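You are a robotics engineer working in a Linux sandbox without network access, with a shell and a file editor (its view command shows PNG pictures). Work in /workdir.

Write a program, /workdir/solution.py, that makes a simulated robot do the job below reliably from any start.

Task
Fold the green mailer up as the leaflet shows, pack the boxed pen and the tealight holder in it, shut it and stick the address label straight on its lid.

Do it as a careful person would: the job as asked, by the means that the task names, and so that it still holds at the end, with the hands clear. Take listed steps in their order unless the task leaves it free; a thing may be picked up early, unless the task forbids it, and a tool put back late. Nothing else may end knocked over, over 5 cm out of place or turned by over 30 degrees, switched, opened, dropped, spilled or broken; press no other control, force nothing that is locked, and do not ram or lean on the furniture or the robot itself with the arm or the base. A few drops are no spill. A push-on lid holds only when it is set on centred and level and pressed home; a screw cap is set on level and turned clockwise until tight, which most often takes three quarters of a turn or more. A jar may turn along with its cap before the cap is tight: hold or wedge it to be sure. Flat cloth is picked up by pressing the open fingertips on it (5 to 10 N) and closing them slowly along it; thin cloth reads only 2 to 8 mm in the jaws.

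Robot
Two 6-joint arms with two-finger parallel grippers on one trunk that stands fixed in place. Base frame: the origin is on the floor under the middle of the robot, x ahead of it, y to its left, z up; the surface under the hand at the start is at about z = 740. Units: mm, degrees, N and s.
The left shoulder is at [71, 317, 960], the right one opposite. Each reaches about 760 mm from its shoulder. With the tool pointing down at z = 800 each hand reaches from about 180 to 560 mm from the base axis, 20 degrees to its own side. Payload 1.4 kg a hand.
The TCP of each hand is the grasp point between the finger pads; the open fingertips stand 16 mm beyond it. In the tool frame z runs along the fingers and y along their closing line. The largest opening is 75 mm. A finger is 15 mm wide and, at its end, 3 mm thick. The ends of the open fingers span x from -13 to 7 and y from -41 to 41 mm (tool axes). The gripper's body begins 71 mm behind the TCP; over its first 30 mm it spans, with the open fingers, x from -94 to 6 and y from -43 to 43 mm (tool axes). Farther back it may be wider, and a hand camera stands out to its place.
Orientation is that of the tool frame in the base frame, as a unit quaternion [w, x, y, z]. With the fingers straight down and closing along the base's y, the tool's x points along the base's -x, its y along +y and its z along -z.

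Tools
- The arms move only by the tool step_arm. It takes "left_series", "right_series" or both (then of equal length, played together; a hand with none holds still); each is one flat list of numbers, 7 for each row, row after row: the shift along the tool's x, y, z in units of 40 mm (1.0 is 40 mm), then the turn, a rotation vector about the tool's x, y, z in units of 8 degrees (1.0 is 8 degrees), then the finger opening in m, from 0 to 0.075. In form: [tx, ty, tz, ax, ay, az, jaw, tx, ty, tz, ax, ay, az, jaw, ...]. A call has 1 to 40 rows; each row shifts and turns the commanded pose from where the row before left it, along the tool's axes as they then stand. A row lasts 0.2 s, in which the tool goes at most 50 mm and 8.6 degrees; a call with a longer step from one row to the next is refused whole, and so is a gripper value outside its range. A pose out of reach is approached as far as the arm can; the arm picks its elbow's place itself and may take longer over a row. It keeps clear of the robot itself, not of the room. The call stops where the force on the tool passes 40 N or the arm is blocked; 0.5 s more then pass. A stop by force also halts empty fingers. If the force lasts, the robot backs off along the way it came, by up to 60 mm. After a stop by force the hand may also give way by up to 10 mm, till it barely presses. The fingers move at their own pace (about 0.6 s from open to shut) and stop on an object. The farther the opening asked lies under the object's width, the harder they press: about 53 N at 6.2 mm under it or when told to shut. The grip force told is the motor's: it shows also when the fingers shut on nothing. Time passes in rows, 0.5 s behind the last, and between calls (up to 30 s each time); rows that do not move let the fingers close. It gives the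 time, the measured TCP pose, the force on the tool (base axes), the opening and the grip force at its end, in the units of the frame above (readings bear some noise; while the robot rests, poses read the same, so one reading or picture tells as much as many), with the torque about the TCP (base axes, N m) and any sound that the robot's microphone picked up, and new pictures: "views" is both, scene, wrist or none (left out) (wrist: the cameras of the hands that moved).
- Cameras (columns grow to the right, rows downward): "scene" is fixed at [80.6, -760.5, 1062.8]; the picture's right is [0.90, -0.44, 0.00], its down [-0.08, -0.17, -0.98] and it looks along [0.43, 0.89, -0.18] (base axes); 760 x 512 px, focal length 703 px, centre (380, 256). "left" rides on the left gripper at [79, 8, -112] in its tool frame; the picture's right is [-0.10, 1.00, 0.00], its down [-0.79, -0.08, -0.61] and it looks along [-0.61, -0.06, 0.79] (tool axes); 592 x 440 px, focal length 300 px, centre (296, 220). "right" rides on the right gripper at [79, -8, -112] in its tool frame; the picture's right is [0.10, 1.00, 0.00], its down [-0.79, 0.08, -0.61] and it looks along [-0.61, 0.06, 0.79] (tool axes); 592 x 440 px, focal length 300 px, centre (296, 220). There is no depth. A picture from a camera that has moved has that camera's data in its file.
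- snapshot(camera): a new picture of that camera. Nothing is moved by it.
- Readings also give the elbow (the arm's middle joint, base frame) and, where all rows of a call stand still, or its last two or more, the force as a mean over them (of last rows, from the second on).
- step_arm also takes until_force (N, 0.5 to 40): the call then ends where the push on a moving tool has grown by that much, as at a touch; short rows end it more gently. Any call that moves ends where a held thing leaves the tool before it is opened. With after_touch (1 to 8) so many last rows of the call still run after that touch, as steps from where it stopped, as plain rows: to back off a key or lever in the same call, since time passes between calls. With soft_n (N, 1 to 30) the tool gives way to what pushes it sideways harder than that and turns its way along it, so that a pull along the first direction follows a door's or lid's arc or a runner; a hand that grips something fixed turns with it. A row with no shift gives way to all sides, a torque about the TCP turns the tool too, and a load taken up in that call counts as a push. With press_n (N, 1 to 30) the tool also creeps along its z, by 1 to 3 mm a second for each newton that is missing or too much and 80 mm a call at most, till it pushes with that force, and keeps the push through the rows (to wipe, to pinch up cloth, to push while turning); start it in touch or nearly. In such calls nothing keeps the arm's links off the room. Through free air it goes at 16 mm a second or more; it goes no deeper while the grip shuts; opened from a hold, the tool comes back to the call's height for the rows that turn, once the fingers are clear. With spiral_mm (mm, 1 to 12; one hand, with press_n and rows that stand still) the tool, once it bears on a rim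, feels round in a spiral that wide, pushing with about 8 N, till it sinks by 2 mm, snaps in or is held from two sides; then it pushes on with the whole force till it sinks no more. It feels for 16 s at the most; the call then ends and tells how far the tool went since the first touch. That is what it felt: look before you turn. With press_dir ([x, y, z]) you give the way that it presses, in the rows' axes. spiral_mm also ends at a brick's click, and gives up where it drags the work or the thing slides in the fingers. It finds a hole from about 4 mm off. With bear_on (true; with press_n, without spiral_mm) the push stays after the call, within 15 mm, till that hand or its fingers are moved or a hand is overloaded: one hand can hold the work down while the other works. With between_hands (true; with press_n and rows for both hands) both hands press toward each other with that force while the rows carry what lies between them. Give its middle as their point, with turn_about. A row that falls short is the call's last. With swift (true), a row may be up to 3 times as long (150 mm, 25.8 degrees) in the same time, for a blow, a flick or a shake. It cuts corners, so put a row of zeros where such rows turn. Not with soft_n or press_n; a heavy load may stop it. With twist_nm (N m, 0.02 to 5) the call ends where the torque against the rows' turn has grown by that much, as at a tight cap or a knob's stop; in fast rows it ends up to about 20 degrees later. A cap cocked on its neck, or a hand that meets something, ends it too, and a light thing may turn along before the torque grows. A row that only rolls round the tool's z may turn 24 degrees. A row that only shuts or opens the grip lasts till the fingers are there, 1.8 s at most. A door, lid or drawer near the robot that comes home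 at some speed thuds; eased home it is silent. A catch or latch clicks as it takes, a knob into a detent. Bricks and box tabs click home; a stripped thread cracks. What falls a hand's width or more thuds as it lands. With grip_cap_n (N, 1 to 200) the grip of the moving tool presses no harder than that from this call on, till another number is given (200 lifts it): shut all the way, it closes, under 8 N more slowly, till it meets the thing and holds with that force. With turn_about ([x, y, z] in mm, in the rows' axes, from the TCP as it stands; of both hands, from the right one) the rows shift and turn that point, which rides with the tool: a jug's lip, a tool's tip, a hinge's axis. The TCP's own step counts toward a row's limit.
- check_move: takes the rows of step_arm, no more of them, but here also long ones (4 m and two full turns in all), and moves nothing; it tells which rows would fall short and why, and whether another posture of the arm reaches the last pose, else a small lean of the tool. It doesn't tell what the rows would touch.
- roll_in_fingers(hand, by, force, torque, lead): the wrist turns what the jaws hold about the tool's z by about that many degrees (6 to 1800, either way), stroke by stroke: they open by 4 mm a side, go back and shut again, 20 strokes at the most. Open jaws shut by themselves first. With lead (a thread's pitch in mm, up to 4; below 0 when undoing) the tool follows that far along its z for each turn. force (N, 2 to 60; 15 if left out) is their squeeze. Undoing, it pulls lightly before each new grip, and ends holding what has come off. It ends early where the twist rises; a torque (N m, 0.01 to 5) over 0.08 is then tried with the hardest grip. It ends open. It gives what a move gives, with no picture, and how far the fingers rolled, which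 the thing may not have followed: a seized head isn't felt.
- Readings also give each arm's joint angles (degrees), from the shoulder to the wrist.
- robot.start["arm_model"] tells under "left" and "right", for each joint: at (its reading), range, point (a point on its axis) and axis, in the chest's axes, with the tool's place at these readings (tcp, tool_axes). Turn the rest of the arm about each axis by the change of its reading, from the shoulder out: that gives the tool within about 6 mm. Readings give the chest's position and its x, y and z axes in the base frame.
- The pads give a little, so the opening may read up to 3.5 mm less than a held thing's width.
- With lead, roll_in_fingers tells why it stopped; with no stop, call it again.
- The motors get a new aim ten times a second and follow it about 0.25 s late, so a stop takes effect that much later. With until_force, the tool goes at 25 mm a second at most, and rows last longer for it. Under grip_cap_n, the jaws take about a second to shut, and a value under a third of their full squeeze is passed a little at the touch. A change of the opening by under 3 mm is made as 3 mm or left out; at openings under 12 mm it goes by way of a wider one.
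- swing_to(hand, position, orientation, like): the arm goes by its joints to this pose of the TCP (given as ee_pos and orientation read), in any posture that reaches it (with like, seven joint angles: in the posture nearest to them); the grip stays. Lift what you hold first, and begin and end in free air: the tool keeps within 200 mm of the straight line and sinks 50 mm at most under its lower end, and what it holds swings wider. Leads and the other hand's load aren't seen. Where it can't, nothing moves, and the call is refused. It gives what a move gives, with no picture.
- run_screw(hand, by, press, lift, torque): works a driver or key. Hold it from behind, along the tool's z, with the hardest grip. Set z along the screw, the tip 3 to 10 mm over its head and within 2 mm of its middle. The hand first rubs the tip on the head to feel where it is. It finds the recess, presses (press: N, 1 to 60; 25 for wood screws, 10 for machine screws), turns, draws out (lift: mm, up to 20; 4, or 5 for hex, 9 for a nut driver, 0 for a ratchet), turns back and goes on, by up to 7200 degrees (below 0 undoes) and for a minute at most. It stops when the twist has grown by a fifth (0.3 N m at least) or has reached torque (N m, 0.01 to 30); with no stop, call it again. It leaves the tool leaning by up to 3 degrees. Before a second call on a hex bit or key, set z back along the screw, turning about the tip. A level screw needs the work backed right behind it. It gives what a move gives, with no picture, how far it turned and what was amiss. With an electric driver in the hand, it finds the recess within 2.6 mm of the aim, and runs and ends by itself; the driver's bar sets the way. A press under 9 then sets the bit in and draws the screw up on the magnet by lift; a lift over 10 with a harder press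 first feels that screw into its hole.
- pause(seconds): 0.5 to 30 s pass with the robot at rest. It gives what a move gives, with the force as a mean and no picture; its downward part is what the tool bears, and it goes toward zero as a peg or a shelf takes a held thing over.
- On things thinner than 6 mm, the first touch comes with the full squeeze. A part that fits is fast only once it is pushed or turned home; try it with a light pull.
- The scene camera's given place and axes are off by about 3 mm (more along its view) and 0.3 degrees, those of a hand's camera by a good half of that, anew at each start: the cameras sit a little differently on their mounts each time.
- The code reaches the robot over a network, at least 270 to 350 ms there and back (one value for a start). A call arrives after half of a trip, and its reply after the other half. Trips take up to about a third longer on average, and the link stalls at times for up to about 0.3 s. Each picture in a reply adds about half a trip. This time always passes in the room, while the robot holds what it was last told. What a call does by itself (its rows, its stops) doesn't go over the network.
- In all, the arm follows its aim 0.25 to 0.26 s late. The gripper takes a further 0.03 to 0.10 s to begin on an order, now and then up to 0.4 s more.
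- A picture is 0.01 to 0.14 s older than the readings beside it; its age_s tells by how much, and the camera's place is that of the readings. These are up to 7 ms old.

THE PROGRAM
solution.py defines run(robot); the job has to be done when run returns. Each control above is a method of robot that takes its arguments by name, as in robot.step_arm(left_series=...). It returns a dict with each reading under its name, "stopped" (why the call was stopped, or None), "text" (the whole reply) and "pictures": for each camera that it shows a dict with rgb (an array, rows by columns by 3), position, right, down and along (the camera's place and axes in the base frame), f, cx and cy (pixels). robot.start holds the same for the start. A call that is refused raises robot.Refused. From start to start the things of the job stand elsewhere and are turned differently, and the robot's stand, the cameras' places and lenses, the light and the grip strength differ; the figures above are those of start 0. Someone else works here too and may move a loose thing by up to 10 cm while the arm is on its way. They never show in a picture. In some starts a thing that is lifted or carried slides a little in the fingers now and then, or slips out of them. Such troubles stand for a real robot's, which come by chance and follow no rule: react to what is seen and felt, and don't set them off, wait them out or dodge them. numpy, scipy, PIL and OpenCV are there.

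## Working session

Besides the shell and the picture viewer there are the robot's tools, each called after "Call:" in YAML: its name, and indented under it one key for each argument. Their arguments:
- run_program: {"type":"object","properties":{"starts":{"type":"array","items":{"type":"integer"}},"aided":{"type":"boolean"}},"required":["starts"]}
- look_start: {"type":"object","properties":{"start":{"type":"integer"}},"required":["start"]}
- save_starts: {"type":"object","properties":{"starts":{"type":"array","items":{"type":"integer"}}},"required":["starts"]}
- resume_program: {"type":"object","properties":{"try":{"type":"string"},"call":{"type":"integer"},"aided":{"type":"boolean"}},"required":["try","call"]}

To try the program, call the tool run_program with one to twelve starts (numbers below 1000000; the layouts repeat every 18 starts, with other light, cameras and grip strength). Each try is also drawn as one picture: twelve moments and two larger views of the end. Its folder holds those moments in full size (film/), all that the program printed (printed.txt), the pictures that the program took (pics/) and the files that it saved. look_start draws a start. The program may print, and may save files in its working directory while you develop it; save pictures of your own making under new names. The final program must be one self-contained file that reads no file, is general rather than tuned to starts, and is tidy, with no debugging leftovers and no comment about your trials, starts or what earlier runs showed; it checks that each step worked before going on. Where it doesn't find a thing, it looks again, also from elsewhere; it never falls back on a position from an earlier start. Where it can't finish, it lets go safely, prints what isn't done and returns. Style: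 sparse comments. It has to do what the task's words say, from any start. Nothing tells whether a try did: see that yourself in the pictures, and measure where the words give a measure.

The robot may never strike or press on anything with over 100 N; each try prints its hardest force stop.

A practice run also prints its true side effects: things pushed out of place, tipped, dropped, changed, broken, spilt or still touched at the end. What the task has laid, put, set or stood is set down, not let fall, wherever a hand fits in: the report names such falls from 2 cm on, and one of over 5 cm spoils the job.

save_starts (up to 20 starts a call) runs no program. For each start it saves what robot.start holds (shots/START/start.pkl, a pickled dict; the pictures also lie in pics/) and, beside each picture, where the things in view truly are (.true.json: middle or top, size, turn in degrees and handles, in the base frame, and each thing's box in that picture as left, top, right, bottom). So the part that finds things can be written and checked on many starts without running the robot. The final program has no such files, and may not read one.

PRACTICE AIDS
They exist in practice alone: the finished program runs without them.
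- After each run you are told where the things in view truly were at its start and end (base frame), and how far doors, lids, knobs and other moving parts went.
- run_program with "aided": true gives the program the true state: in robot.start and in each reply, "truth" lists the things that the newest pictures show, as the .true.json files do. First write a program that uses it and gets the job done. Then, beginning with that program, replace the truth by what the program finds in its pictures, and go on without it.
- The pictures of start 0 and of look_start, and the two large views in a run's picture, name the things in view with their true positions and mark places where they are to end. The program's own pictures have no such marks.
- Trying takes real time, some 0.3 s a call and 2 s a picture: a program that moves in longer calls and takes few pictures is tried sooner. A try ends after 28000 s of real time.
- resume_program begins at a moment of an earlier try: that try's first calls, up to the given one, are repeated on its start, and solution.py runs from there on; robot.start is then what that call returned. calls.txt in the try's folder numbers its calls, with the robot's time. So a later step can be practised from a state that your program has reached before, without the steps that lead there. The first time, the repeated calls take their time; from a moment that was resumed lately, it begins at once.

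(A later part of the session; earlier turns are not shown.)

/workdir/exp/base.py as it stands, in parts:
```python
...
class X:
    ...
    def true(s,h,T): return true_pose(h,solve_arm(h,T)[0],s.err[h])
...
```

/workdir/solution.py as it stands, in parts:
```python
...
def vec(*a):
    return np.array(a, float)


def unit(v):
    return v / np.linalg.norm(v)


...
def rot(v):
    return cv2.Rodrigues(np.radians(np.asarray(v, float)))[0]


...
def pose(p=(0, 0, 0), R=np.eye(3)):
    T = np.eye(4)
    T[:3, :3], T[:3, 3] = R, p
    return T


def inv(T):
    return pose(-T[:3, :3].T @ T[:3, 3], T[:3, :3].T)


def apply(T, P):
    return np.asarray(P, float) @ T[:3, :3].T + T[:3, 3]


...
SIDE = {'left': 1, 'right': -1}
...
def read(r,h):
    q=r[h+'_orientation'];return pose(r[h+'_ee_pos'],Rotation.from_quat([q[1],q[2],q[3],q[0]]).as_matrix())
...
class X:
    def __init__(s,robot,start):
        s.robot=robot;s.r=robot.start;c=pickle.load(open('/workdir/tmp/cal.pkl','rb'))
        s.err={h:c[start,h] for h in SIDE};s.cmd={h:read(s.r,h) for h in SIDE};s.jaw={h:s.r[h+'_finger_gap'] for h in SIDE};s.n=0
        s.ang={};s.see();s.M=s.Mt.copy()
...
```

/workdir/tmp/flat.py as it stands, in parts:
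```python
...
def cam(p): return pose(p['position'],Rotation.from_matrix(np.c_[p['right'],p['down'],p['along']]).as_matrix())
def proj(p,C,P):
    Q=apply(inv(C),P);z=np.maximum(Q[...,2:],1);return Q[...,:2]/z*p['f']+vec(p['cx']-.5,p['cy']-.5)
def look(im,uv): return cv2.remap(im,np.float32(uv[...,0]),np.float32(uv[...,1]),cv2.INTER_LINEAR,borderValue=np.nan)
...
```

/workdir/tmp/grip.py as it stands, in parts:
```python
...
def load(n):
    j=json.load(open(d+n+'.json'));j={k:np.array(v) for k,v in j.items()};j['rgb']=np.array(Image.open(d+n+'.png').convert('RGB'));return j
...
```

View /workdir/runs/013_start3/film.png

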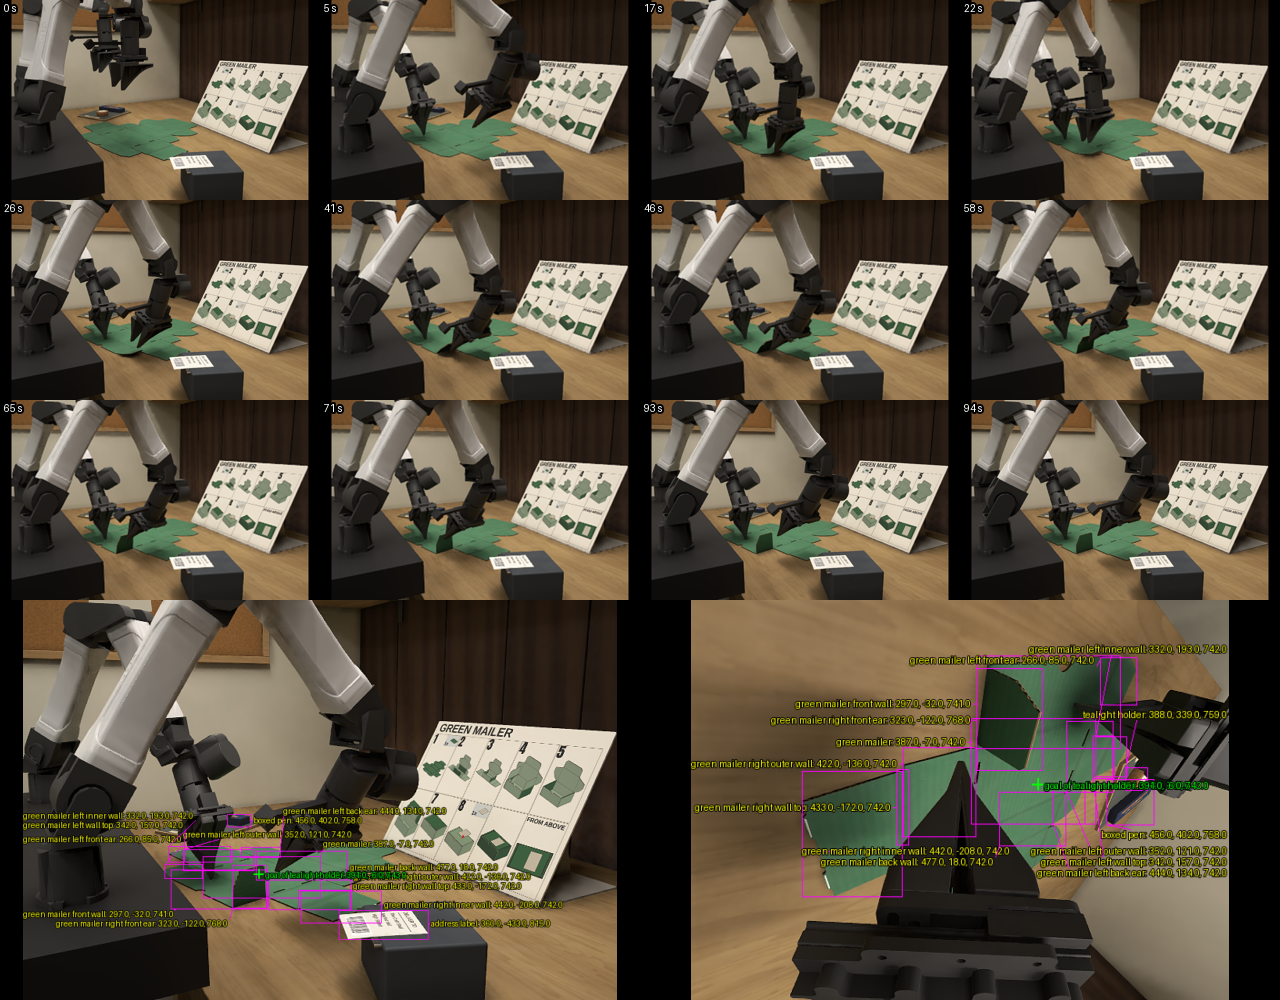

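```bash
cd /workdir && cat tmp/flat.py tmp/bundle.py tmp/kinfit.py tmp/calib_off.py tmp/stiff.py exp/collect.py mont.py
```

```text
import sys,pickle;sys.path.insert(0,'/workdir')
from solution import *
from PIL import Image
half=[(0,304),(68,304),(78,300),(82,290),(82,242.5),(87,242.5),(87,240),(144,220),(144,186),(130,158),(110,138),(87,130),(95,128),(120,126),(148,112),(148,61),(167.4,59),(167.4,56),(242,53),(242,-53),(167.4,-56),(167.4,-59),(148,-61),(148,-112),(120,-126),(95,-128),(0,-128)]
def samples(half,step=4):
    poly=np.array(half+[(-a,b) for a,b in half[::-1]],float);P=[];N=[]
    for a,b in zip(poly[:-1],poly[1:]):
        L=np.linalg.norm(b-a)
        if L<8: continue
        for t in np.arange(3,L-2,step):
            P.append(a+(b-a)*t/L);N.append(vec(-(b-a)[1],(b-a)[0])/L)
    return np.c_[P,np.full(len(P),2.5)],np.c_[N,np.zeros(len(N))]
def cam(p): return pose(p['position'],Rotation.from_matrix(np.c_[p['right'],p['down'],p['along']]).as_matrix())
def proj(p,C,P):
    Q=apply(inv(C),P);z=np.maximum(Q[...,2:],1);return Q[...,:2]/z*p['f']+vec(p['cx']-.5,p['cy']-.5)
def look(im,uv): return cv2.remap(im,np.float32(uv[...,0]),np.float32(uv[...,1]),cv2.INTER_LINEAR,borderValue=np.nan)
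def fit(p,C,half=half):
    rgb=cv2.GaussianBlur(p['rgb'].astype(np.float32),(0,0),.7)
    g=(rgb[...,1]-rgb[...,0])/(rgb[...,1]+rgb[...,0]+20)
    P,N=samples(half)
    for R in (30,20,12,8,5,3,3):
        uv=proj(p,C,P);tn=proj(p,C,P+np.cross(N,UP))-uv;n=np.c_[tn[:,1],-tn[:,0]];n/=np.linalg.norm(n,axis=1)[:,None]+1e-9
        n*=np.sign(((proj(p,C,P+N)-uv)*n).sum(1))[:,None]
        t=np.arange(-R-3,R+3.1,.5);G=look(g,uv[:,None]+t[None,:,None]*n[:,None])
        a,b=G[:,:-12],G[:,12:];sc=np.nan_to_num(np.minimum(a-.06,-.03-b),nan=-1)
        sc2=np.where(sc>0,np.nan_to_num(G[:,4:-8]-G[:,8:-4]),-1)
        k=sc2.argmax(1);ok=sc2.max(1)>.03;d=t[6:-6][k]
        tgt=uv+d[:,None]*n
        def res(x): return (((proj(p,C@pose(x[:3],rot(x[3:])),P[ok])-tgt[ok])*n[ok]).sum(1))
        x=least_squares(lambda x:np.r_[res(x),x[:3]/30,x[3:]/10],np.zeros(6),loss='soft_l1',f_scale=max(.5,R/10)).x
        r=res(x);C=C@pose(x[:3],rot(x[3:]))
    return C,ok.sum(),np.median(abs(r))
if __name__=='__main__':
    k=2.6;u,v=np.meshgrid(np.arange(-260,260,1/k),np.arange(320,-140,-1/k));S=np.zeros(u.shape+(3,));W=np.zeros(u.shape);out=[]
    for s in (1,3,9):
        m,log=pickle.load(open(f'runs/004_start{s}/log.pkl','rb'))
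        M=pose((m['centre'][0],m['centre'][1],740),rz(m['yaw']))
        for r in log:
            p=r['pictures'][r['hand']];C0=inv(M)@cam(p)
            C,n,e=fit(p,C0);D=(M@C)@inv(M@C0)
            print(s,r['hand'],n,round(e,2),np.round((M@C)[:3,3]-p['position'],1),np.round(rotvec(D[:3,:3]),1))
            if n<80 or e>1: continue
            P=np.stack([u,v,u*0+2.5],-1);uv=proj(p,C,P);im=look(p['rgb'].astype(np.float32),uv)
            Q=apply(inv(C),P);w=np.nan_to_num((Q[...,2]>0)*(im.max(-1)>70)*(150/np.linalg.norm(Q,axis=-1))**8)*~np.isnan(im[...,0])*(uv[...,1]<200)
            S+=np.nan_to_num(im)*w[...,None];W+=w
    im=np.uint8(S/(W[...,None]+1e-12));np.save('tmp/ortho.npy',im)
    for a,b in half: cv2.circle(im,(int((a+260)*k),int((320-b)*k)),2,(255,0,0),-1)
    Image.fromarray(im).save('tmp/o.png')
import sys,pickle;sys.path.insert(0,'/workdir');sys.path.insert(0,'/workdir/tmp')
from solution import *
from flat import cam,proj,look
np.set_printoptions(precision=2,suppress=True,linewidth=200)
# segments of the right half, outside on the left of the direction of travel
SEG=[((0,305.7),(62,305.7)),((68,305),(81,292)),((82,286),(82,246)),((87.3,237.3),(145,216)),((145,216),(145,180.4)),((145,180.4),(130,158)),((130,158),(110,138)),((110,138),(92,132)),((100,127),(123,126)),((125,125.5),(148,112)),((148,112),(148,68)),((150,60.7),(167,60.7)),((168,56.5),(241,53)),((241,53),(241,43)),((241,20),(241,-20)),((241,-43),(241,-53)),((241,-53),(168,-56.5)),((167,-60.7),(150,-60.7)),((148,-68),(148,-112)),((148,-112),(125,-125.5)),((123,-126),(100,-127)),((95,-128.3),(10,-128.3))]
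for a,b in ((20,44),(-44,-20)): SEG+=[((90,b),(90,a)),((95,a),(95,b))]
SEG=np.array(SEG,float)
def samples(step=4):
    P=[];N=[];I=[]
    for i,(a,b) in enumerate(SEG):
        L=np.linalg.norm(b-a)
        for t in np.arange(3,L-2,step):
            for s in (1,-1):
                P.append((a+(b-a)*t/L)*(s,1));N.append(vec(-(b-a)[1],(b-a)[0])/L*(s,1));I.append((i,t/L))
    return np.c_[P,np.full(len(P),2.5)],np.c_[N,np.zeros(len(N))],np.array(I)
def measure(p,g,C,P,N,R,slots):
    uv=proj(p,C,P);tn=proj(p,C,P+np.cross(N,UP))-uv;n=np.c_[tn[:,1],-tn[:,0]];n/=np.linalg.norm(n,axis=1)[:,None]+1e-9
    n*=np.sign(((proj(p,C,P+N)-uv)*n).sum(1))[:,None]
    t=np.arange(-R-3,R+3.1,.5);G=look(g,uv[:,None]+t[None,:,None]*n[:,None])
    a,b=G[:,:-12],G[:,8:-4] if R<4 else G[:,12:];sc=np.nan_to_num(np.minimum(a-.06,-.02-b),nan=-1)
    sc2=np.where(sc>0,np.nan_to_num(G[:,4:-8]-G[:,8:-4]),-1)
    k=sc2.argmax(1);ok=sc2.max(1)>.03;d=t[6:-6][k]
    full=np.nan_to_num(G[:,4:-8]-G[:,8:-4]);i=np.arange(len(k));kk=np.clip(k,1,full.shape[1]-2)
    l,c,r=full[i,kk-1],full[i,kk],full[i,kk+1];d=d+.5*np.clip(.5*(l-r)/np.minimum(l-2*c+r,-1e-6),-1,1)
    if R>5: ok&=~slots
    return uv+d[:,None]*n,n,ok
def green(p):
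    rgb=cv2.GaussianBlur(p['rgb'].astype(np.float32),(0,0),.7)
    return (rgb[...,1]-rgb[...,0])/(rgb[...,1]+rgb[...,0]+20)
def fit(p,C,Rs):
    g=green(p);P,N,I=samples()
    for R in Rs:
        tgt,n,ok=measure(p,g,C,P,N,R,I[:,0]>=22)
        def res(x): return (((proj(p,C@pose(x[:3],rot(x[3:])),P[ok])-tgt[ok])*n[ok]).sum(1))
        x=least_squares(lambda x:np.r_[res(x),x[:3]/30,x[3:]/10],np.zeros(6),loss='soft_l1',f_scale=max(.3,R/10)).x
        r=res(x);C=C@pose(x[:3],rot(x[3:]))
    s=((proj(p,C,P+N)-proj(p,C,P))*n).sum(1)[ok]
    return C,ok.sum(),np.median(abs(r)),I[ok],-r/s,s,(tgt[ok],n[ok],P[ok])
if __name__=='__main__':
    D=[]
    for s in (1,3,9):
        m,log=pickle.load(open(f'runs/004_start{s}/log.pkl','rb'))
        M=pose((m['centre'][0],m['centre'][1],740),rz(m['yaw']))
        for r in log:
            p=r['pictures'][r['hand']];D.append(dict(s=s,r=r,p=p,M=M,C=fit(p,inv(M)@cam(p),(30,20,12,8,5))[0]))
    for it in range(4):
        A=[]
        for d in D:
            d['C'],d['n'],d['e'],I,off,s,d['meas']=fit(d['p'],d['C'],(3,2))
            if d['n']>80 and d['e']<.6: A.append(np.c_[I,off,s])
        A=np.vstack(A);print(np.median([d['e'] for d in D]))
        for i in range(len(SEG)):
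            B=A[(A[:,0]==i)&(abs(A[:,2]*A[:,3])<1.5)]
            if len(B)<20: continue
            c=np.linalg.lstsq(np.vstack([np.c_[1-B[:,1],B[:,1]]*B[:,3:],[[3,-3]]]),np.r_[B[:,2]*B[:,3],0],rcond=None)[0]
            a,b=SEG[i];nn=unit(vec(-(b-a)[1],(b-a)[0]));SEG[i]+=c[:,None]*nn
    print(SEG.reshape(-1,4).round(1))
    pickle.dump(D,open('tmp/D.pkl','wb'))
import sys,pickle;sys.path.insert(0,'/workdir');sys.path.insert(0,'/workdir/tmp')
from solution import *
from flat import cam,proj
np.set_printoptions(precision=2,suppress=True,linewidth=200)
D=pickle.load(open('tmp/D.pkl','rb'))
def grav(h,q):
    T,P,A=chain(h,q)
    coms=[(1,(P[1]+P[2])/2,1.3),(2,(P[2]+P[3])/2,1.0),(3,(P[3]+P[4])/2,.45),(4,P[4],.4),(5,apply(T,(-40,0,-90)),.7)]
    t=np.zeros(6)
    for k,c,m in coms:
        for j in range(k+1): t[j]+=A[j]@np.cross(c-P[j],vec(0,0,-9.81*m))/1000
    return t
def model(h,q,x,kind):
    dq=x[:6].copy()
    if 'c' in kind: dq=dq+x[6:12]*grav(h,q)
    T=chain(h,q+dq)[0]
    if 't' in kind: T=T@pose(x[12:15],rot(x[15:18]))
    if 'b' in kind: B=pose(arm_base(h));T=B@pose(x[18:21],rot(x[21:24]))@inv(B)@T
    if 'p' in kind: T=pose(T[:3,3],rot(rz(q[0])@x[24:27])@T[:3,:3])
    return T
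for s in (1,3,9):
  for h in SIDE:
    DD=[d for d in D if d['s']==s and d['r']['hand']==h and d['n']>100 and d['e']<.3]
    Q=[solve_arm(h,read(d['r'],h))[0] for d in DD]
    Tt=[d['M']@d['C']@inv(inv(read(d['r'],h))@cam(d['p'])) for d in DD]
    for kind in ('','c','t','ct','cb','cp','ctb','ctbp'):
        def res(x,full=True):
            r=[]
            Mc=DD[0]['M']@pose((x[27],x[28],0),rz(x[29]))@inv(DD[0]['M'])
            for q,T in zip(Q,Tt):
                T=Mc@T;E=model(h,q,x,kind);r.append(np.r_[(E-T)[:3,3],rotvec(E[:3,:3]@T[:3,:3].T)*4])
            r=np.array(r)
            return np.r_[r.ravel(),x[:6]/3,x[6:12]/1,x[12:15]/5,x[15:18]/3,x[18:21]/5,x[21:24]/2,x[24:27]/3,x[27:29]/.3,x[29]/.3] if full else r
        x=least_squares(res,np.zeros(30),loss='soft_l1').x;r=res(x,False)
        print(s,h,len(DD),kind.ljust(4),'rms',np.sqrt((r**2).mean(0))/[1,1,1,4,4,4],*([x[:6],x[6:12],x[12:18]] if kind=='ct' else [x[:6],x[6:12],x[18:24]] if kind=='cb' else []))
import sys,pickle;sys.path.insert(0,'/workdir');sys.path.insert(0,'/workdir/tmp')
from solution import *
from flat import cam,proj
D=pickle.load(open('tmp/D.pkl','rb'));out={}
for s in (1,3,9):
  for h in SIDE:
    DD=[d for d in D if d['s']==s and d['r']['hand']==h and d['n']>100 and d['e']<.3]
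    Q=[solve_arm(h,read(d['r'],h))[0] for d in DD]
    Tt=[d['M']@d['C']@inv(inv(read(d['r'],h))@cam(d['p'])) for d in DD]
    def res(x):
        r=[]
        for q,T in zip(Q,Tt):
            E=true_pose(h,q,x);r.append(np.r_[(E-T)[:3,3],rotvec(E[:3,:3]@T[:3,:3].T)*4])
        return np.r_[np.ravel(r)/.7,x/ERROR_SPREAD]
    x=least_squares(res,np.zeros(24),loss='soft_l1').x;out[s,h]=x;print(x.round(2).tolist())
pickle.dump(out,open('tmp/cal.pkl','wb'))
import sys,pickle;sys.path.insert(0,'/workdir')
from solution import *
np.set_printoptions(precision=2,suppress=True,linewidth=220)
for f in ('runs/011_start3/calls.pkl',):
  f=open(f,'rb')
  while True:
    try: h,P,r=pickle.load(f)
    except EOFError: break
    T=read(r,h);q=solve_arm(h,T)[0];qc=solve_arm(h,P)[0]
    _,pts,ax=chain(h,q);J=np.vstack([np.cross(ax,T[:3,3]-pts).T/1000,ax.T])
    print(h,'dq',q-qc,'tau',J.T@np.r_[r[h+'_wrist_force'],r[h+'_wrist_torque']],'J F',J[:3].T@r[h+'_wrist_force'])
import pickle
def rows_between(A,B,jaw,mm=35,deg=8):
    d,a=apart(A,B);n=int(max(1,np.ceil(d/mm),np.ceil(a/deg)));out=[];P=A
    for i in range(1,n+1):
        Q=blend(A,B,i/n);D=inv(P)@Q;P=Q
        out+=list(D[:3,3]/40)+list(rotvec(D[:3,:3])/8)+[jaw]
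    return out
def read(r,h):
    q=r[h+'_orientation'];return pose(r[h+'_ee_pos'],Rotation.from_quat([q[1],q[2],q[3],q[0]]).as_matrix())
def run(robot):
    s=robot.start
    m=[t for t in s['truth'] if t['name']=='green mailer'][0]
    cmd={h:read(s,h) for h in SIDE}
    log=[]
    def go(h,T,jaw=0.0,**k):
        rows=rows_between(cmd[h],T,jaw)+[0,0,0,0,0,0,jaw]
        for i in range(0,len(rows),280):
            r=robot.step_arm(**{h+'_series':rows[i:i+280]},**(k if i+280>=len(rows) else {}))
        cmd[h]=T
        e=apart(read(r,h),T)
        if e[0]>8: cmd[h]=read(r,h);print('short',e,r['text'][-300:])
        return r
    park={h:pose((300,SIDE[h]*400,980),DOWN) for h in SIDE}
    for h in SIDE: go(h,park[h])
    rng=np.random.default_rng(int(m['centre'][0]))
    for h in SIDE:
        n=0
        go(h,pose((m['centre'][0]-40,m['centre'][1]*.5+SIDE[h]*80,930),DOWN))
        while n<14:
            p=np.array(m['centre'])+vec(rng.uniform(-60,100),rng.uniform(-120,120),rng.uniform(50,150))
            b=p-arm_base(h)
            R=rz(atan2d(b[1],b[0]))@ry(rng.uniform(-40,15))@rx(rng.uniform(-25,25))@rz(rng.uniform(-100,100))@DOWN
            T=pose(p,R)
            if min(solve_arm(h,blend(cmd[h],T,x))[1] for x in np.linspace(.1,1,10))<5: continue
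            c=apply(T,(79,0,-112));a=R@vec(-.45,0,.89)
            if a[2]>-.6: continue
            g=c+a*(740-c[2])/a[2]
            if np.linalg.norm(g-m['centre'])>110: continue
            r=go(h,T,views='wrist');n+=1
            r['hand']=h;r['cmd']=T;log.append(r)
        go(h,shifted(cmd[h],vec(0,0,0))@pose((0,0,-60)));go(h,park[h])
    pickle.dump((m,log),open('log.pkl','wb'))
import sys,numpy as np,cv2
from PIL import Image
# usage: mont.py out cols scale files...
out,cols,sc=sys.argv[1],int(sys.argv[2]),float(sys.argv[3])
ims=[]
for f in sys.argv[4:]:
    im=np.array(Image.open(f).convert('RGB'))
    if len(sys.argv)>5: im=cv2.resize(im,(int(592*sc),int(440*sc)) if im.shape[1]<700 else (int(592*sc),int(592*sc*im.shape[0]/im.shape[1])),interpolation=cv2.INTER_AREA if sc<1 else cv2.INTER_CUBIC)
    else: im=cv2.resize(im,None,fx=sc,fy=sc,interpolation=cv2.INTER_CUBIC)
    im=(255*(im/255.)**0.75).astype(np.uint8)
    cv2.putText(im,f.split('/')[-1][:-4],(4,14),0,.5,(255,255,0),1)
    ims.append(im)
H=max(i.shape[0] for i in ims);W=max(i.shape[1] for i in ims)
rows=(len(ims)+cols-1)//cols
A=np.zeros((rows*H,cols*W,3),np.uint8)
for k,i in enumerate(ims): A[k//cols*H:k//cols*H+i.shape[0],k%cols*W:k%cols*W+i.shape[1]]=i
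Image.fromarray(A).save(out)
```

```bash
cd /workdir && cat tmp/maps.py; python3 - <<'E'
import json,pickle,numpy as np
for s in range(18):
    T={}
    for c in ('scene','left','right'):
        try:
            for t in json.load(open(f'shots/{s}/pics/000_{c}.true.json'))['things']: T[t['name']]=t
        except Exception as e: pass
    st=pickle.load(open(f'shots/{s}/start.pkl','rb'))
    f=lambda n:(T[n]['centre'],T[n]['yaw']) if n in T else None
    g=lambda n:'%4d %4d %3d %4d'%(*T[n]['centre'],T[n]['yaw']) if n in T else ' '*18
    print('%2d'%s,g('green mailer'),'|',g('boxed pen'),'|',g('tealight holder'),'|',g('address label'),'|',st['pictures']['scene']['position'],st['chest position'],[n for n in T if not n.startswith('green') and n not in('boxed pen','tealight holder','address label')])
E
```

```text
import pickle,json,numpy as np,cv2,sys
from PIL import Image
out=[]
for s in range(18):
    d=pickle.load(open(f'shots/{s}/start.pkl','rb'));p=d['pictures']['scene']
    k=.3
    y,x=np.meshgrid(np.arange(620,-620,-1/k),np.arange(880,60,-1/k))
    P=np.stack([x,y,x*0+741],-1)-p['position'];z=P@p['along']
    im=cv2.remap(cv2.GaussianBlur(p['rgb'],(0,0),.7),np.float32(p['cx']-.5+p['f']*(P@p['right'])/z),np.float32(p['cy']-.5+p['f']*(P@p['down'])/z),cv2.INTER_LINEAR)
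    im=(255*(im/255.)**.8).astype(np.uint8)
    for X in range(100,900,100):
        for Y in range(-600,601,100): cv2.circle(im,(int((620-Y)*k),int((880-X)*k)),1,(255,0,0) if Y else (255,255,0),-1)
    cv2.putText(im,str(s),(4,14),0,.5,(255,255,0),1);out.append(im)
out+=[out[0]*0]*2
Image.fromarray(np.vstack([np.hstack(out[i*4:i*4+4]) for i in range(5)])).save('tmp/o.png')
 0  391  113 741  -75 |  478  519 758   28 |  536  447 759   26 |  386 -282 815  -76 | [  80.6 -760.5 1062.8] [0.0, -0.2, 960.2] ['label feeder']
 1  294  -56 741  -93 |  269  392 758   54 |  353  352 759   52 |  275 -364 815 -118 | [ 208.1  165.8 1873. ] [-0.0, -0.2, 959.9] []
 2  485  122 741  -62 |  605  439 758  -80 |  518  407 759  -82 |  456 -284 815  -97 | [  37.5 -652.9 1316.5] [-0.1, 0.0, 959.9] ['label feeder']
 3  384   -3 741  -75 |  456  402 758  -58 |  388  339 759  -60 |  360 -433 815 -111 | [  29.6 -903.2 1066.7] [0.1, 0.1, 959.9] []
 4  321   66 741  -67 |  326  496 758  -36 |  287  413 759  -38 |  301 -356 815  -84 | [ 226.  -920.4 1243.4] [-0.2, 0.0, 959.9] []
 5  394   44 741  -21 |  404  397 758 -145 |  339  462 759 -147 |  385 -324 815  -63 | [ 244.9  232.9 1903.3] [-0.0, 0.1, 959.9] []
 6  393 -124 741  -71 |  396  350 758   18 |  439  269 759   16 |  424 -467 815  -68 | [  16.9 -921.9 1069.1] [0.1, 0.1, 960.0] ['order board']
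 7  405  -99 741  -61 |  473  287 758  134 |  526  363 759  132 |  321 -441 815  -96 | [  488.6 -1048.8  1236.7] [-0.0, 0.1, 960.1] []
 8  336    7 741  -57 |  238  454 758   40 |  310  395 759   38 |  224 -367 815  -96 | [ 109.8  -87.6 1900.6] [0.0, -0.1, 960.0] ['order board']
 9  417  -16 741 -117 |  621  412 758 -131 |  541  458 759 -133 |  436 -338 815  -69 | [ 218.6 -846.7 1214.7] [0.1, 0.1, 959.8] []
10  293  -54 741  -74 |  465  404 758   -6 |  472  312 759   -8 |  244 -358 815 -105 | [ 100.9  169.4 1813.1] [-0.0, 0.1, 959.8] []
11  393 -164 741  -57 |  536  209 758 -145 |  470  273 759 -147 |  280 -463 815  -92 | [ -50.4 -910.  1150. ] [0.0, 0.0, 959.9] ['order board']
12  382  -54 741  -66 |  489  251 758 -166 |  451  335 759 -168 |  368 -435 815  -89 | [   35.2 -1198.2  1363.7] [0.0, 0.1, 960.1] []
13  320 -145 741  -64 |  499  196 758 -114 |  409  217 759 -116 |  266 -524 815  -70 | [   97.5 -1040.8  1149.2] [0.1, 0.0, 960.2] []
14  432  -72 741  -42 |  437  371 758  -12 |  434  278 759  -14 |  373 -443 815  -67 | [   21.4 -1202.8  1381.6] [0.1, 0.0, 959.9] ['label feeder']
15  402   53 741 -123 |  515  401 758  -84 |  427  374 759  -86 |  321 -381 815 -123 | [  187.5 -1239.1  1368.2] [-0.1, 0.1, 960.2] []
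16  319  113 741  -69 |  517  512 758  -32 |  483  427 759  -34 |  341 -307 815  -94 | [ 194.3 -806.1 1152.9] [0.1, -0.2, 959.9] ['label feeder']
17  444   45 741 -103 |  514  362 758 -179 |  495  452 759  179 |  409 -340 815  -97 | [ 251.1 -882.2 1074.5] [0.1, -0.1, 960.1] ['order board']
```

View /workdir/tmp/o.png

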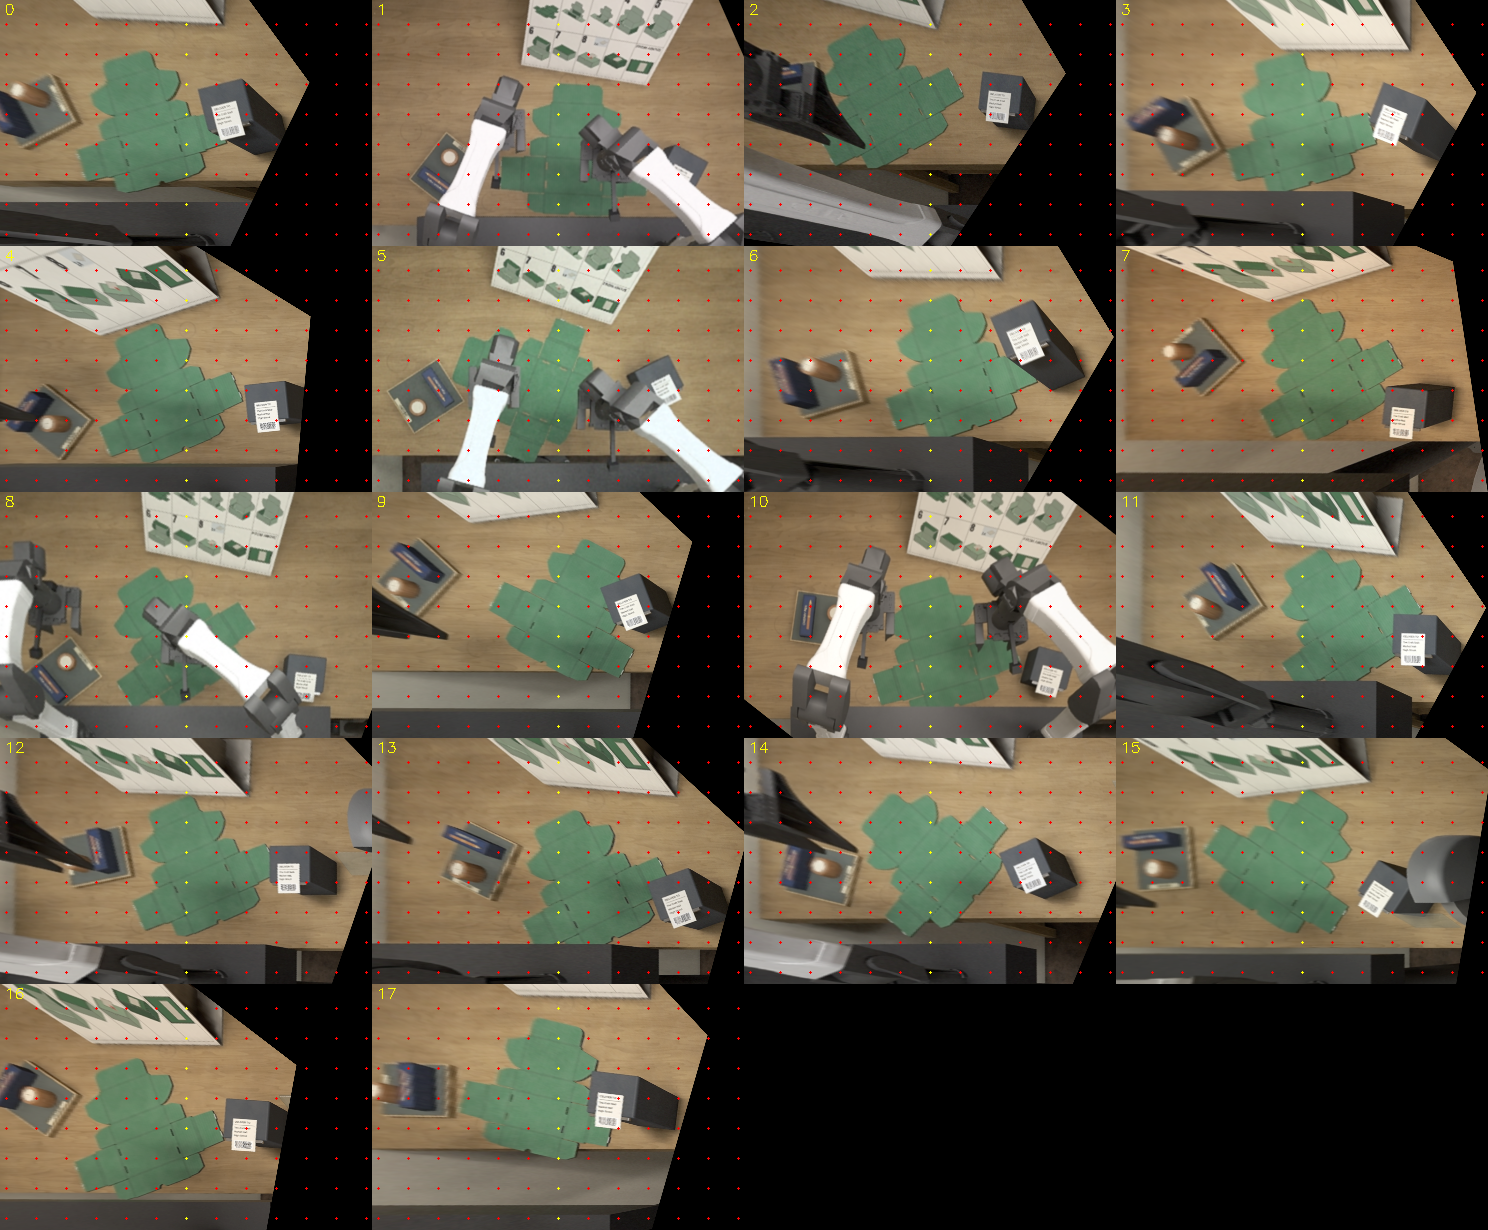

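```bash
cd /workdir && python3 mont.py tmp/m.png 3 1 shots/3/pics/000_left.png shots/3/pics/000_right.png runs/013_start3/pics/019_right.png shots/9/pics/000_right.png $(ls runs/004_start9/pics/*right.png | sed -n '3p;7p'); cat tmp/grip.py; cat shots/3/pics/000_right.json
```

```text
import json,numpy as np,cv2
from PIL import Image
from scipy.spatial.transform import Rotation as Rot
d='runs/003_start0/pics/'
def load(n):
    j=json.load(open(d+n+'.json'));j={k:np.array(v) for k,v in j.items()};j['rgb']=np.array(Image.open(d+n+'.png').convert('RGB'));return j
Z=lambda a:Rot.from_euler('z',a,degrees=True).as_matrix()
D=np.diag([-1.,1,-1])
out=[]
def plane(p,o,a,b,ra,rb,k=2.4):
    u,v=np.meshgrid(np.arange(*ra,1/k),np.arange(*rb,1/k))
    P=o+u[...,None]*a+v[...,None]*b-p['position'];z=P@p['along']
    im=cv2.remap(p['rgb'],np.float32(p['cx']-.5+p['f']*(P@p['right'])/z),np.float32(p['cy']-.5+p['f']*(P@p['down'])/z),cv2.INTER_CUBIC)
    im=(255*(im/255.)**.5).astype(np.uint8)
    for x in range(ra[0],ra[1],20):
        cv2.line(im,(int((x-ra[0])*k),0),(int((x-ra[0])*k),8),(255,255,0));cv2.putText(im,str(x),(int((x-ra[0])*k)-8,20),0,.3,(255,255,0))
        for y in range(rb[0],rb[1],20): cv2.circle(im,(int((x-ra[0])*k),int((y-rb[0])*k)),1,(255,0,0),-1)
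    for y in range(rb[0],rb[1],20): cv2.putText(im,str(y),(0,int((y-rb[0])*k)+3),0,.3,(255,255,0))
    return im
p=load('001_scene');R=D
out.append(plane(p,np.array([347.4,-9.6-20,949.9]),R[:,0],R[:,2],(-120,120),(-240,40)))
p=load('041_scene');R=Z(85.2)@D
out.append(plane(p,np.array([329.5,-55.7,971.9]),R[:,1],R[:,2],(-100,100),(-240,40)))
p=load('043_scene')
out.append(plane(p,np.array([329.5,-55.5,972.6]),R[:,1],R[:,2],(-100,100),(-240,40)))
Image.fromarray(np.hstack(out)).save('tmp/o.png')
{"position": [242.0, -102.5, 1067.9], "right": [-0.1015, 0.9948, -0.0025], "down": [0.7856, 0.0816, 0.6134], "along": [0.6104, 0.0603, -0.7898], "f": 300.4, "cx": 296.0, "cy": 220.0, "age_s": 0.026}
```

View /workdir/tmp/m.png

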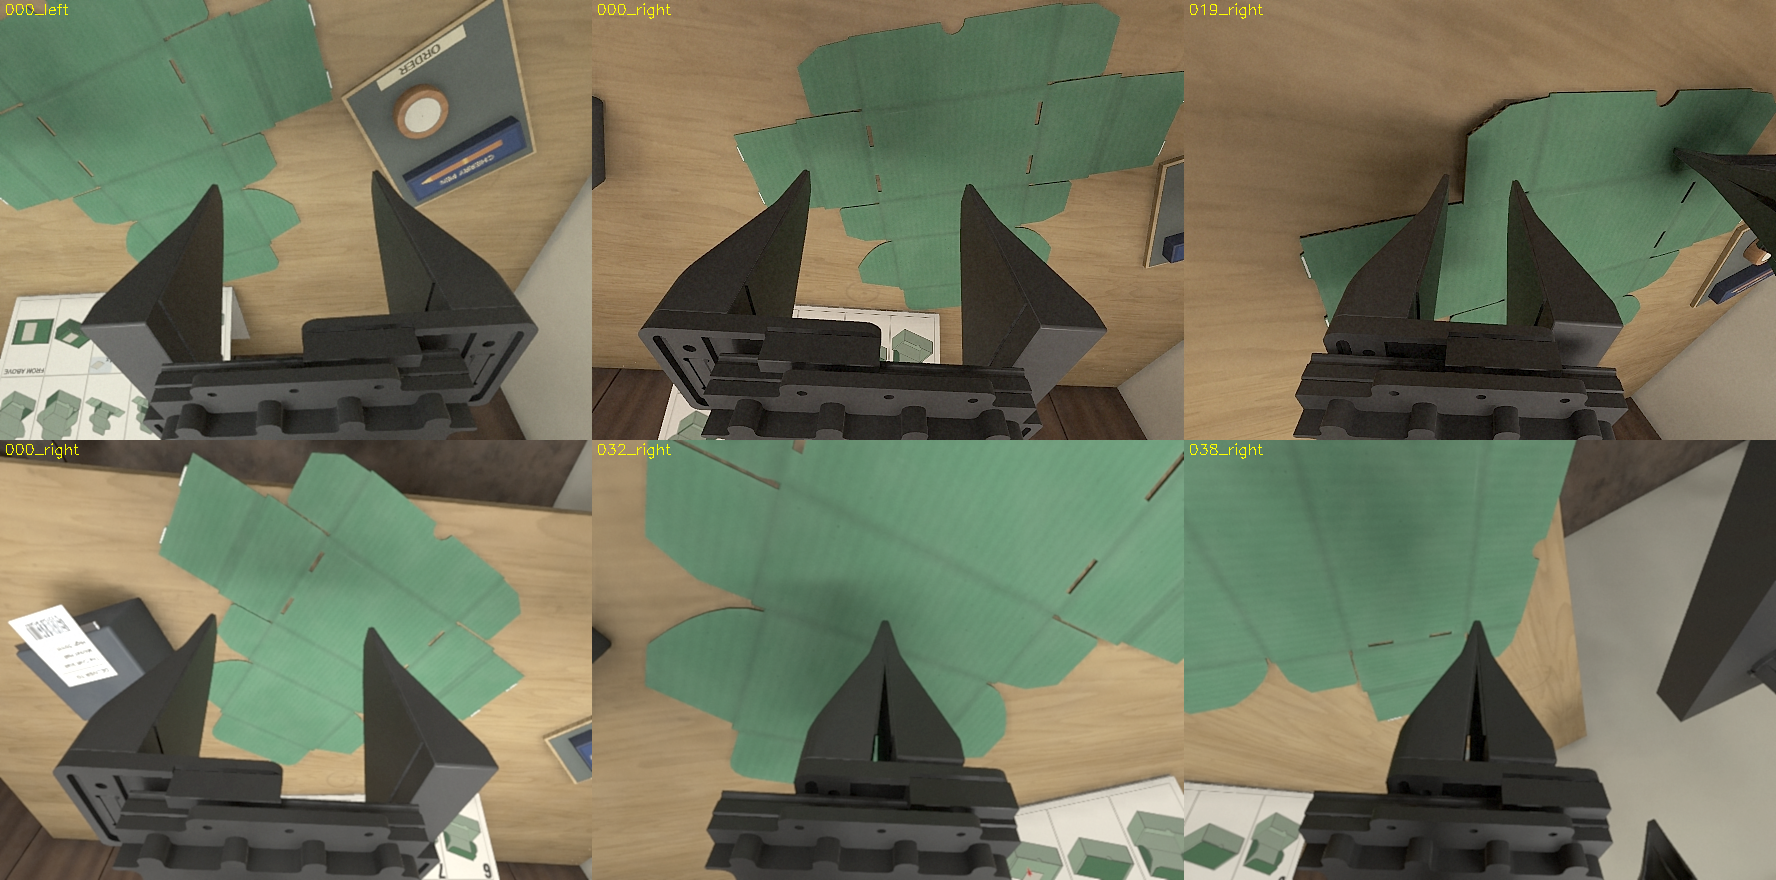

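```bash
cd /workdir && cat > tmp/fing.py <<'E'
import sys,pickle;sys.path.insert(0,'/workdir');sys.path.insert(0,'/workdir/tmp')
from solution import *
from flat import cam,proj,look
from PIL import Image
np.set_printoptions(precision=2,suppress=True,linewidth=200)
# average the start pictures on the planes x=6 and y=+-37.5
k=6;A=[];B=[]
for s in range(18):
    d=pickle.load(open(f'shots/{s}/start.pkl','rb'))
    for h in SIDE:
        p=d['pictures'][h];C=inv(read(d,h))@cam(p)
        if s<4: print(s,h,C[:3,3],p['f'],d[h+'_finger_gap'])
        g=p['rgb'].astype(np.float32).mean(-1)
        for sg in (1,-1):
            y,z=np.meshgrid(np.arange(20,85,1/k),np.arange(25,-75,-1/k))
            A.append(look(g,proj(p,C,np.stack([y*0+6,sg*y,z],-1))))
            x,z=np.meshgrid(np.arange(-100,12,1/k),np.arange(25,-75,-1/k))
            B.append(look(g,proj(p,C,np.stack([x,x*0+37.5*sg,z],-1))))
A=np.nan_to_num(np.median(A,0));B=np.nan_to_num(np.median(B,0))
def fin(A,x0):
    im=np.uint8(255*(A/255)**.6)[...,None].repeat(3,-1).copy()
    for x in range(-100,100,10):
        for z in range(20,-80,-10): cv2.circle(im,(int((x-x0)*k),int((25-z)*k)),1,(255,0,0),-1)
        cv2.putText(im,str(x),(int((x-x0)*k)-8,12),0,.35,(255,255,0))
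    for z in range(20,-80,-10): cv2.putText(im,str(z),(0,int((25-z)*k)+3),0,.35,(255,255,0))
    return im
Image.fromarray(np.hstack([fin(A,20),fin(B,-100)])).save('tmp/o.png')
E
python3 tmp/fing.py
```

```text
0 left [  79.34    8.24 -112.48] 300.4 75.0
0 right [  78.32   -6.49 -113.25] 300.4 75.0
1 left [  79.57    7.89 -112.53] 300.4 74.9
1 right [  79.41   -6.92 -113.01] 300.4 74.9
2 left [  79.03    7.28 -112.45] 300.4 75.1
2 right [  79.77   -8.31 -112.84] 300.4 75.1
3 left [  78.57    7.72 -112.84] 300.4 75.1
3 right [  78.43   -8.58 -112.52] 300.4 75.1
```

View /workdir/tmp/o.png

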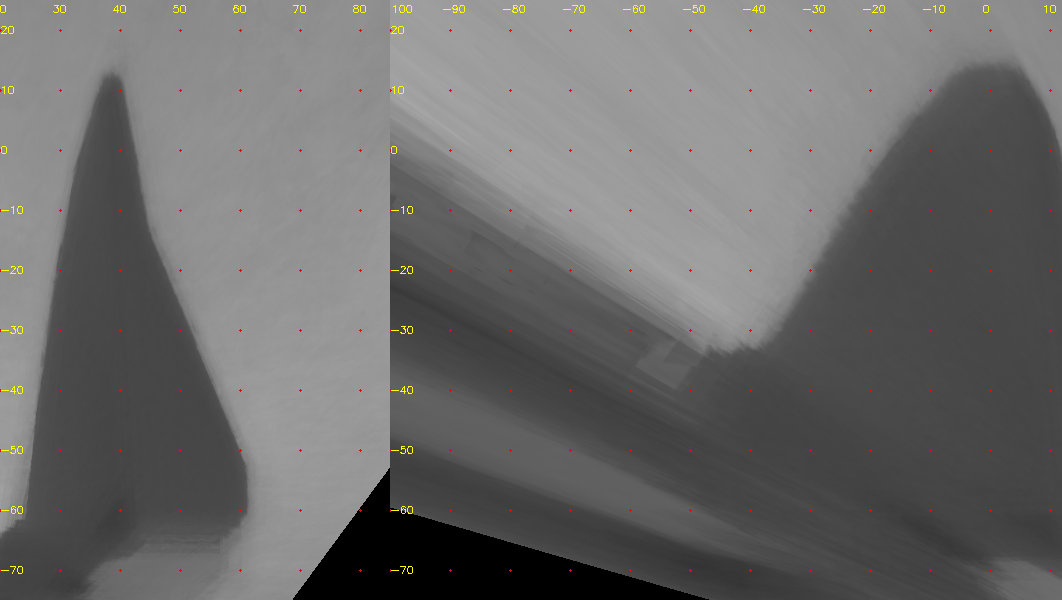

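```bash
cd /workdir && cat > tmp/fing2.py <<'E'
import sys,pickle;sys.path.insert(0,'/workdir');sys.path.insert(0,'/workdir/tmp')
from solution import *
from flat import cam,proj,look
np.set_printoptions(precision=2,suppress=True,linewidth=200)
# polyline (x, y beyond pad, z): slanted inner edge up to the tip, then down the back
V=np.array([(-27,0,-15),(-19,0,-3),(-8,0,12),(-3,0,14.3),(3,1.5,14),(6,3.2,10.5),(6,7.3,-12),(6,22.5,-49)],float)
def samples(gap):
    P=[];N=[];I=[];Tn=[]
    for sg in (1,-1):
        W=(V+vec(0,gap/2,0))*(1,sg,1)
        for i,(a,b) in enumerate(zip(W[:-1],W[1:])):
            n=int(max(3,np.linalg.norm(b-a)/2.5))
            for t in (np.arange(n)+.5)/n: P.append(a+(b-a)*t);Tn.append(unit(b-a)*sg);I.append((i,t,sg))
    return np.array(P),np.array(Tn),np.array(I)
def fit(p,C0,gap):
    g=cv2.GaussianBlur(p['rgb'].astype(np.float32).mean(-1),(0,0),.6)
    P,Tn,I=samples(gap);x=np.zeros(6)
    for R in (8,4,2,2):
        C=C0@pose(x[:3],rot(x[3:]))
        uv=proj(p,C,P);tn=proj(p,C,P+Tn)-uv;n=np.c_[tn[:,1],-tn[:,0]];n/=np.linalg.norm(n,axis=1)[:,None]
        t=np.arange(-R-1,R+1.1,.25);G=look(g,uv[:,None]+t[None,:,None]*n[:,None])
        D=np.nan_to_num(G[:,8:]-G[:,:-8]);k=D.argmax(1);ok=(D.max(1)>15)&(k>0)&(k<D.shape[1]-1)
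        w=np.maximum(D-.6*D.max(1,keepdims=True),0)*(abs(np.arange(D.shape[1])-k[:,None])<=6)
        d=(w*t[4:-4]).sum(1)/(w.sum(1)+1e-9);tgt=uv+d[:,None]*n
        res=lambda x:((proj(p,C0@pose(x[:3],rot(x[3:])),P[ok])-tgt[ok])*n[ok]).sum(1)
        x=least_squares(lambda x:np.r_[res(x)/.5,x[:3]/1.5,x[3:]/.2],x,loss='soft_l1').x
    C=C0@pose(x[:3],rot(x[3:]));uv=proj(p,C,P)
    J=np.stack([((proj(p,C,P+e*np.c_[np.ones(len(P)),I[:,2],np.ones(len(P))])-uv)*n).sum(1) for e in np.eye(3)],1)
    return C,res(x),I[ok],J[ok],ok.mean(),x
D=[(s,h,pickle.load(open(f'shots/{s}/start.pkl','rb'))) for s in range(18) for h in SIDE]
for it in range(6):
    A=[];b=[];X=[];out=[]
    for s,h,d in D:
        p=d['pictures'][h];C0=inv(read(d,h))@cam(p)
        C,r,I,J,frac,x=fit(p,C0,75.0)
        out.append((s,h,frac,np.median(abs(r)),C[:3,3],apply(C0@inv(C),(0,0,14))-(0,0,14),x[3:]))
        if frac<.8: continue
        X.append(np.r_[apply(C0@inv(C),(0,0,14))-(0,0,14),SIDE[h]])
        for ri,(i,t,sg),j in zip(r,I,J):
            if abs(ri)>1.5: continue
            a=np.zeros(V.shape);a[int(i)]=j*(1-t);a[int(i)+1]=j*t;A.append(a.ravel());b.append(-ri)
    A=np.array(A);V+=np.linalg.solve(A.T@A+np.eye(V.size)*3,A.T@b).reshape(V.shape)
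    X=np.array(X);V+=X[:,:3].mean(0)*(1,0,1)
    print(len(X),X.mean(0),X.std(0),np.std(b))
print(V.round(1).tolist())
for o in out: print(o[0],o[1][0],'%.2f %.2f'%o[2:4],*o[4:])
E
python3 tmp/fing2.py
```

```text
36 [-0.17  0.17  0.64  0.  ] [1.84 1.35 1.95 1.  ] 0.29095741027503413
36 [-0.02  0.17  0.03  0.  ] [1.84 1.35 1.96 1.  ] 0.15132418763687877
36 [-0.01  0.16  0.02  0.  ] [1.84 1.36 1.96 1.  ] 0.13988745724881482
36 [0.07 0.17 0.29 0.  ] [1.84 1.36 1.97 1.  ] 0.31783573768879303
36 [0.   0.17 0.08 0.  ] [1.85 1.36 1.96 1.  ] 0.1465404321158779
36 [-0.03  0.17  0.    0.  ] [1.85 1.36 1.96 1.  ] 0.13180220536512546
[[-29.1, 0.8, -12.6], [-19.1, 0.1, -0.7], [-6.9, -0.0, 12.4], [-4.2, -0.1, 14.1], [4.9, 0.2, 15.1], [6.2, 2.4, 14.2], [5.9, 7.5, -12.2], [6.3, 22.2, -48.1]]
0 l 0.99 0.06 [  81.11    8.01 -114.26] [-1.59  0.31  1.9 ] [-0.09 -0.03  0.09]
0 r 1.00 0.07 [  75.94   -8.02 -109.86] [ 3.11  1.22 -2.93] [-0.34  0.1  -0.09]
1 l 1.00 0.05 [  82.19    8.94 -115.01] [-2.12 -1.24  2.79] [-0.22  0.08  0.07]
1 r 1.00 0.05 [  79.08  -10.57 -111.78] [ 1.05  3.72 -0.79] [-0.32 -0.05  0.03]
2 l 0.97 0.05 [  80.72    8.71 -114.27] [-0.9  -1.43  2.31] [-0.35  0.02  0.13]
2 r 0.96 0.05 [  76.3    -6.57 -110.43] [ 4.32 -1.94 -1.87] [-0.4   0.05 -0.05]
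3 l 1.00 0.05 [  78.16    7.88 -112.28] [ 0.81 -0.07 -0.3 ] [-0.19 -0.01 -0.04]
3 r 1.00 0.07 [  77.51   -7.78 -110.89] [ 1.57 -0.92 -1.22] [-0.31  0.04 -0.19]
4 l 1.00 0.08 [  76.33    7.09 -110.82] [ 3.37  0.64 -1.57] [-0.25 -0.05  0.06]
4 r 1.00 0.09 [  77.7    -8.73 -112.39] [ 2.53  1.04 -0.06] [-0.08  0.11 -0.  ]
5 l 1.00 0.06 [  78.05    7.86 -110.51] [ 1.61 -0.2  -2.04] [-0.07  0.03  0.06]
5 r 1.00 0.05 [  80.88   -6.99 -114.4 ] [-1.51  0.46  1.84] [-0.12  0.05  0.14]
6 l 1.00 0.06 [  79.67    8.05 -112.55] [-0.26 -1.01  0.07] [-0.24  0.06 -0.08]
6 r 0.96 0.06 [  77.64   -8.11 -112.48] [ 2.79  0.31 -0.72] [-0.01 -0.02  0.01]
7 l 0.96 0.06 [  80.6     8.45 -114.67] [-0.93 -0.65  1.96] [-0.04 -0.02 -0.09]
7 r 1.00 0.07 [  82.38   -8.32 -114.31] [-2.73  2.18  1.72] [-0.35  0.01  0.07]
8 l 1.00 0.05 [  81.14    7.83 -115.42] [-0.99  0.8   3.52] [-0.4  -0.09  0.02]
8 r 1.00 0.06 [  79.59   -9.1  -112.47] [-0.61  2.12  0.06] [-0.2  -0.03  0.03]
9 l 1.00 0.06 [  81.94    8.31 -116.21] [-2.   -0.67  4.03] [-0.22  0.02  0.11]
9 r 0.94 0.06 [  80.91   -6.11 -113.04] [-1.13 -0.61  0.61] [-0.37  0.01 -0.01]
10 l 0.99 0.08 [  77.96    8.18 -107.89] [ 2.51  0.08 -4.61] [-0.39 -0.06 -0.09]
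10 r 1.00 0.06 [  79.96   -8.62 -112.36] [-0.73  2.39 -0.34] [-0.21 -0.03 -0.06]
11 l 0.96 0.06 [  80.65    8.2  -110.91] [-1.54 -0.17 -1.2 ] [-0.26  0.05 -0.07]
11 r 1.00 0.06 [  79.45   -8.19 -111.96] [-1.54 -0.71 -1.03] [0.04 0.24 0.27]
12 l 0.98 0.06 [  79.27    7.86 -109.43] [-0.73 -0.22 -2.99] [-0.18  0.01  0.13]
12 r 1.00 0.07 [  80.43   -8.72 -114.01] [-1.13 -0.37  1.54] [-0.29  0.03  0.15]
13 l 0.97 0.06 [  80.85    7.01 -113.07] [0.08 1.72 1.33] [-0.69  0.02  0.09]
13 r 1.00 0.07 [  81.15   -8.37 -115.1 ] [-2.47  1.83  2.49] [-0.32  0.02 -0.08]
14 l 1.00 0.06 [  78.26    7.04 -111.1 ] [ 0.61  1.28 -1.44] [-0.12 -0.02  0.04]
14 r 1.00 0.07 [  77.76   -7.75 -110.81] [ 0.4  -0.78 -2.16] [-0.1   0.06 -0.03]
15 l 0.97 0.07 [  80.07    9.98 -113.66] [-0.04 -2.42  1.41] [-0.18 -0.09 -0.01]
15 r 1.00 0.08 [  77.82   -8.37 -111.92] [ 2.67  1.83 -0.73] [-0.3   0.01  0.06]
16 l 0.98 0.06 [  80.76    7.39 -113.76] [-1.71  1.06  1.62] [-0.25 -0.11  0.02]
16 r 1.00 0.06 [  79.19   -7.38 -111.12] [-0.32 -1.77 -1.37] [-0.18  0.12 -0.06]
17 l 0.98 0.09 [  81.05    8.81 -112.52] [-2.48 -0.6   0.12] [-0.19  0.01  0.32]
17 r 1.00 0.06 [  79.32   -7.48 -110.81] [-1.   -1.1  -1.84] [-0.17  0.08 -0.08]
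```

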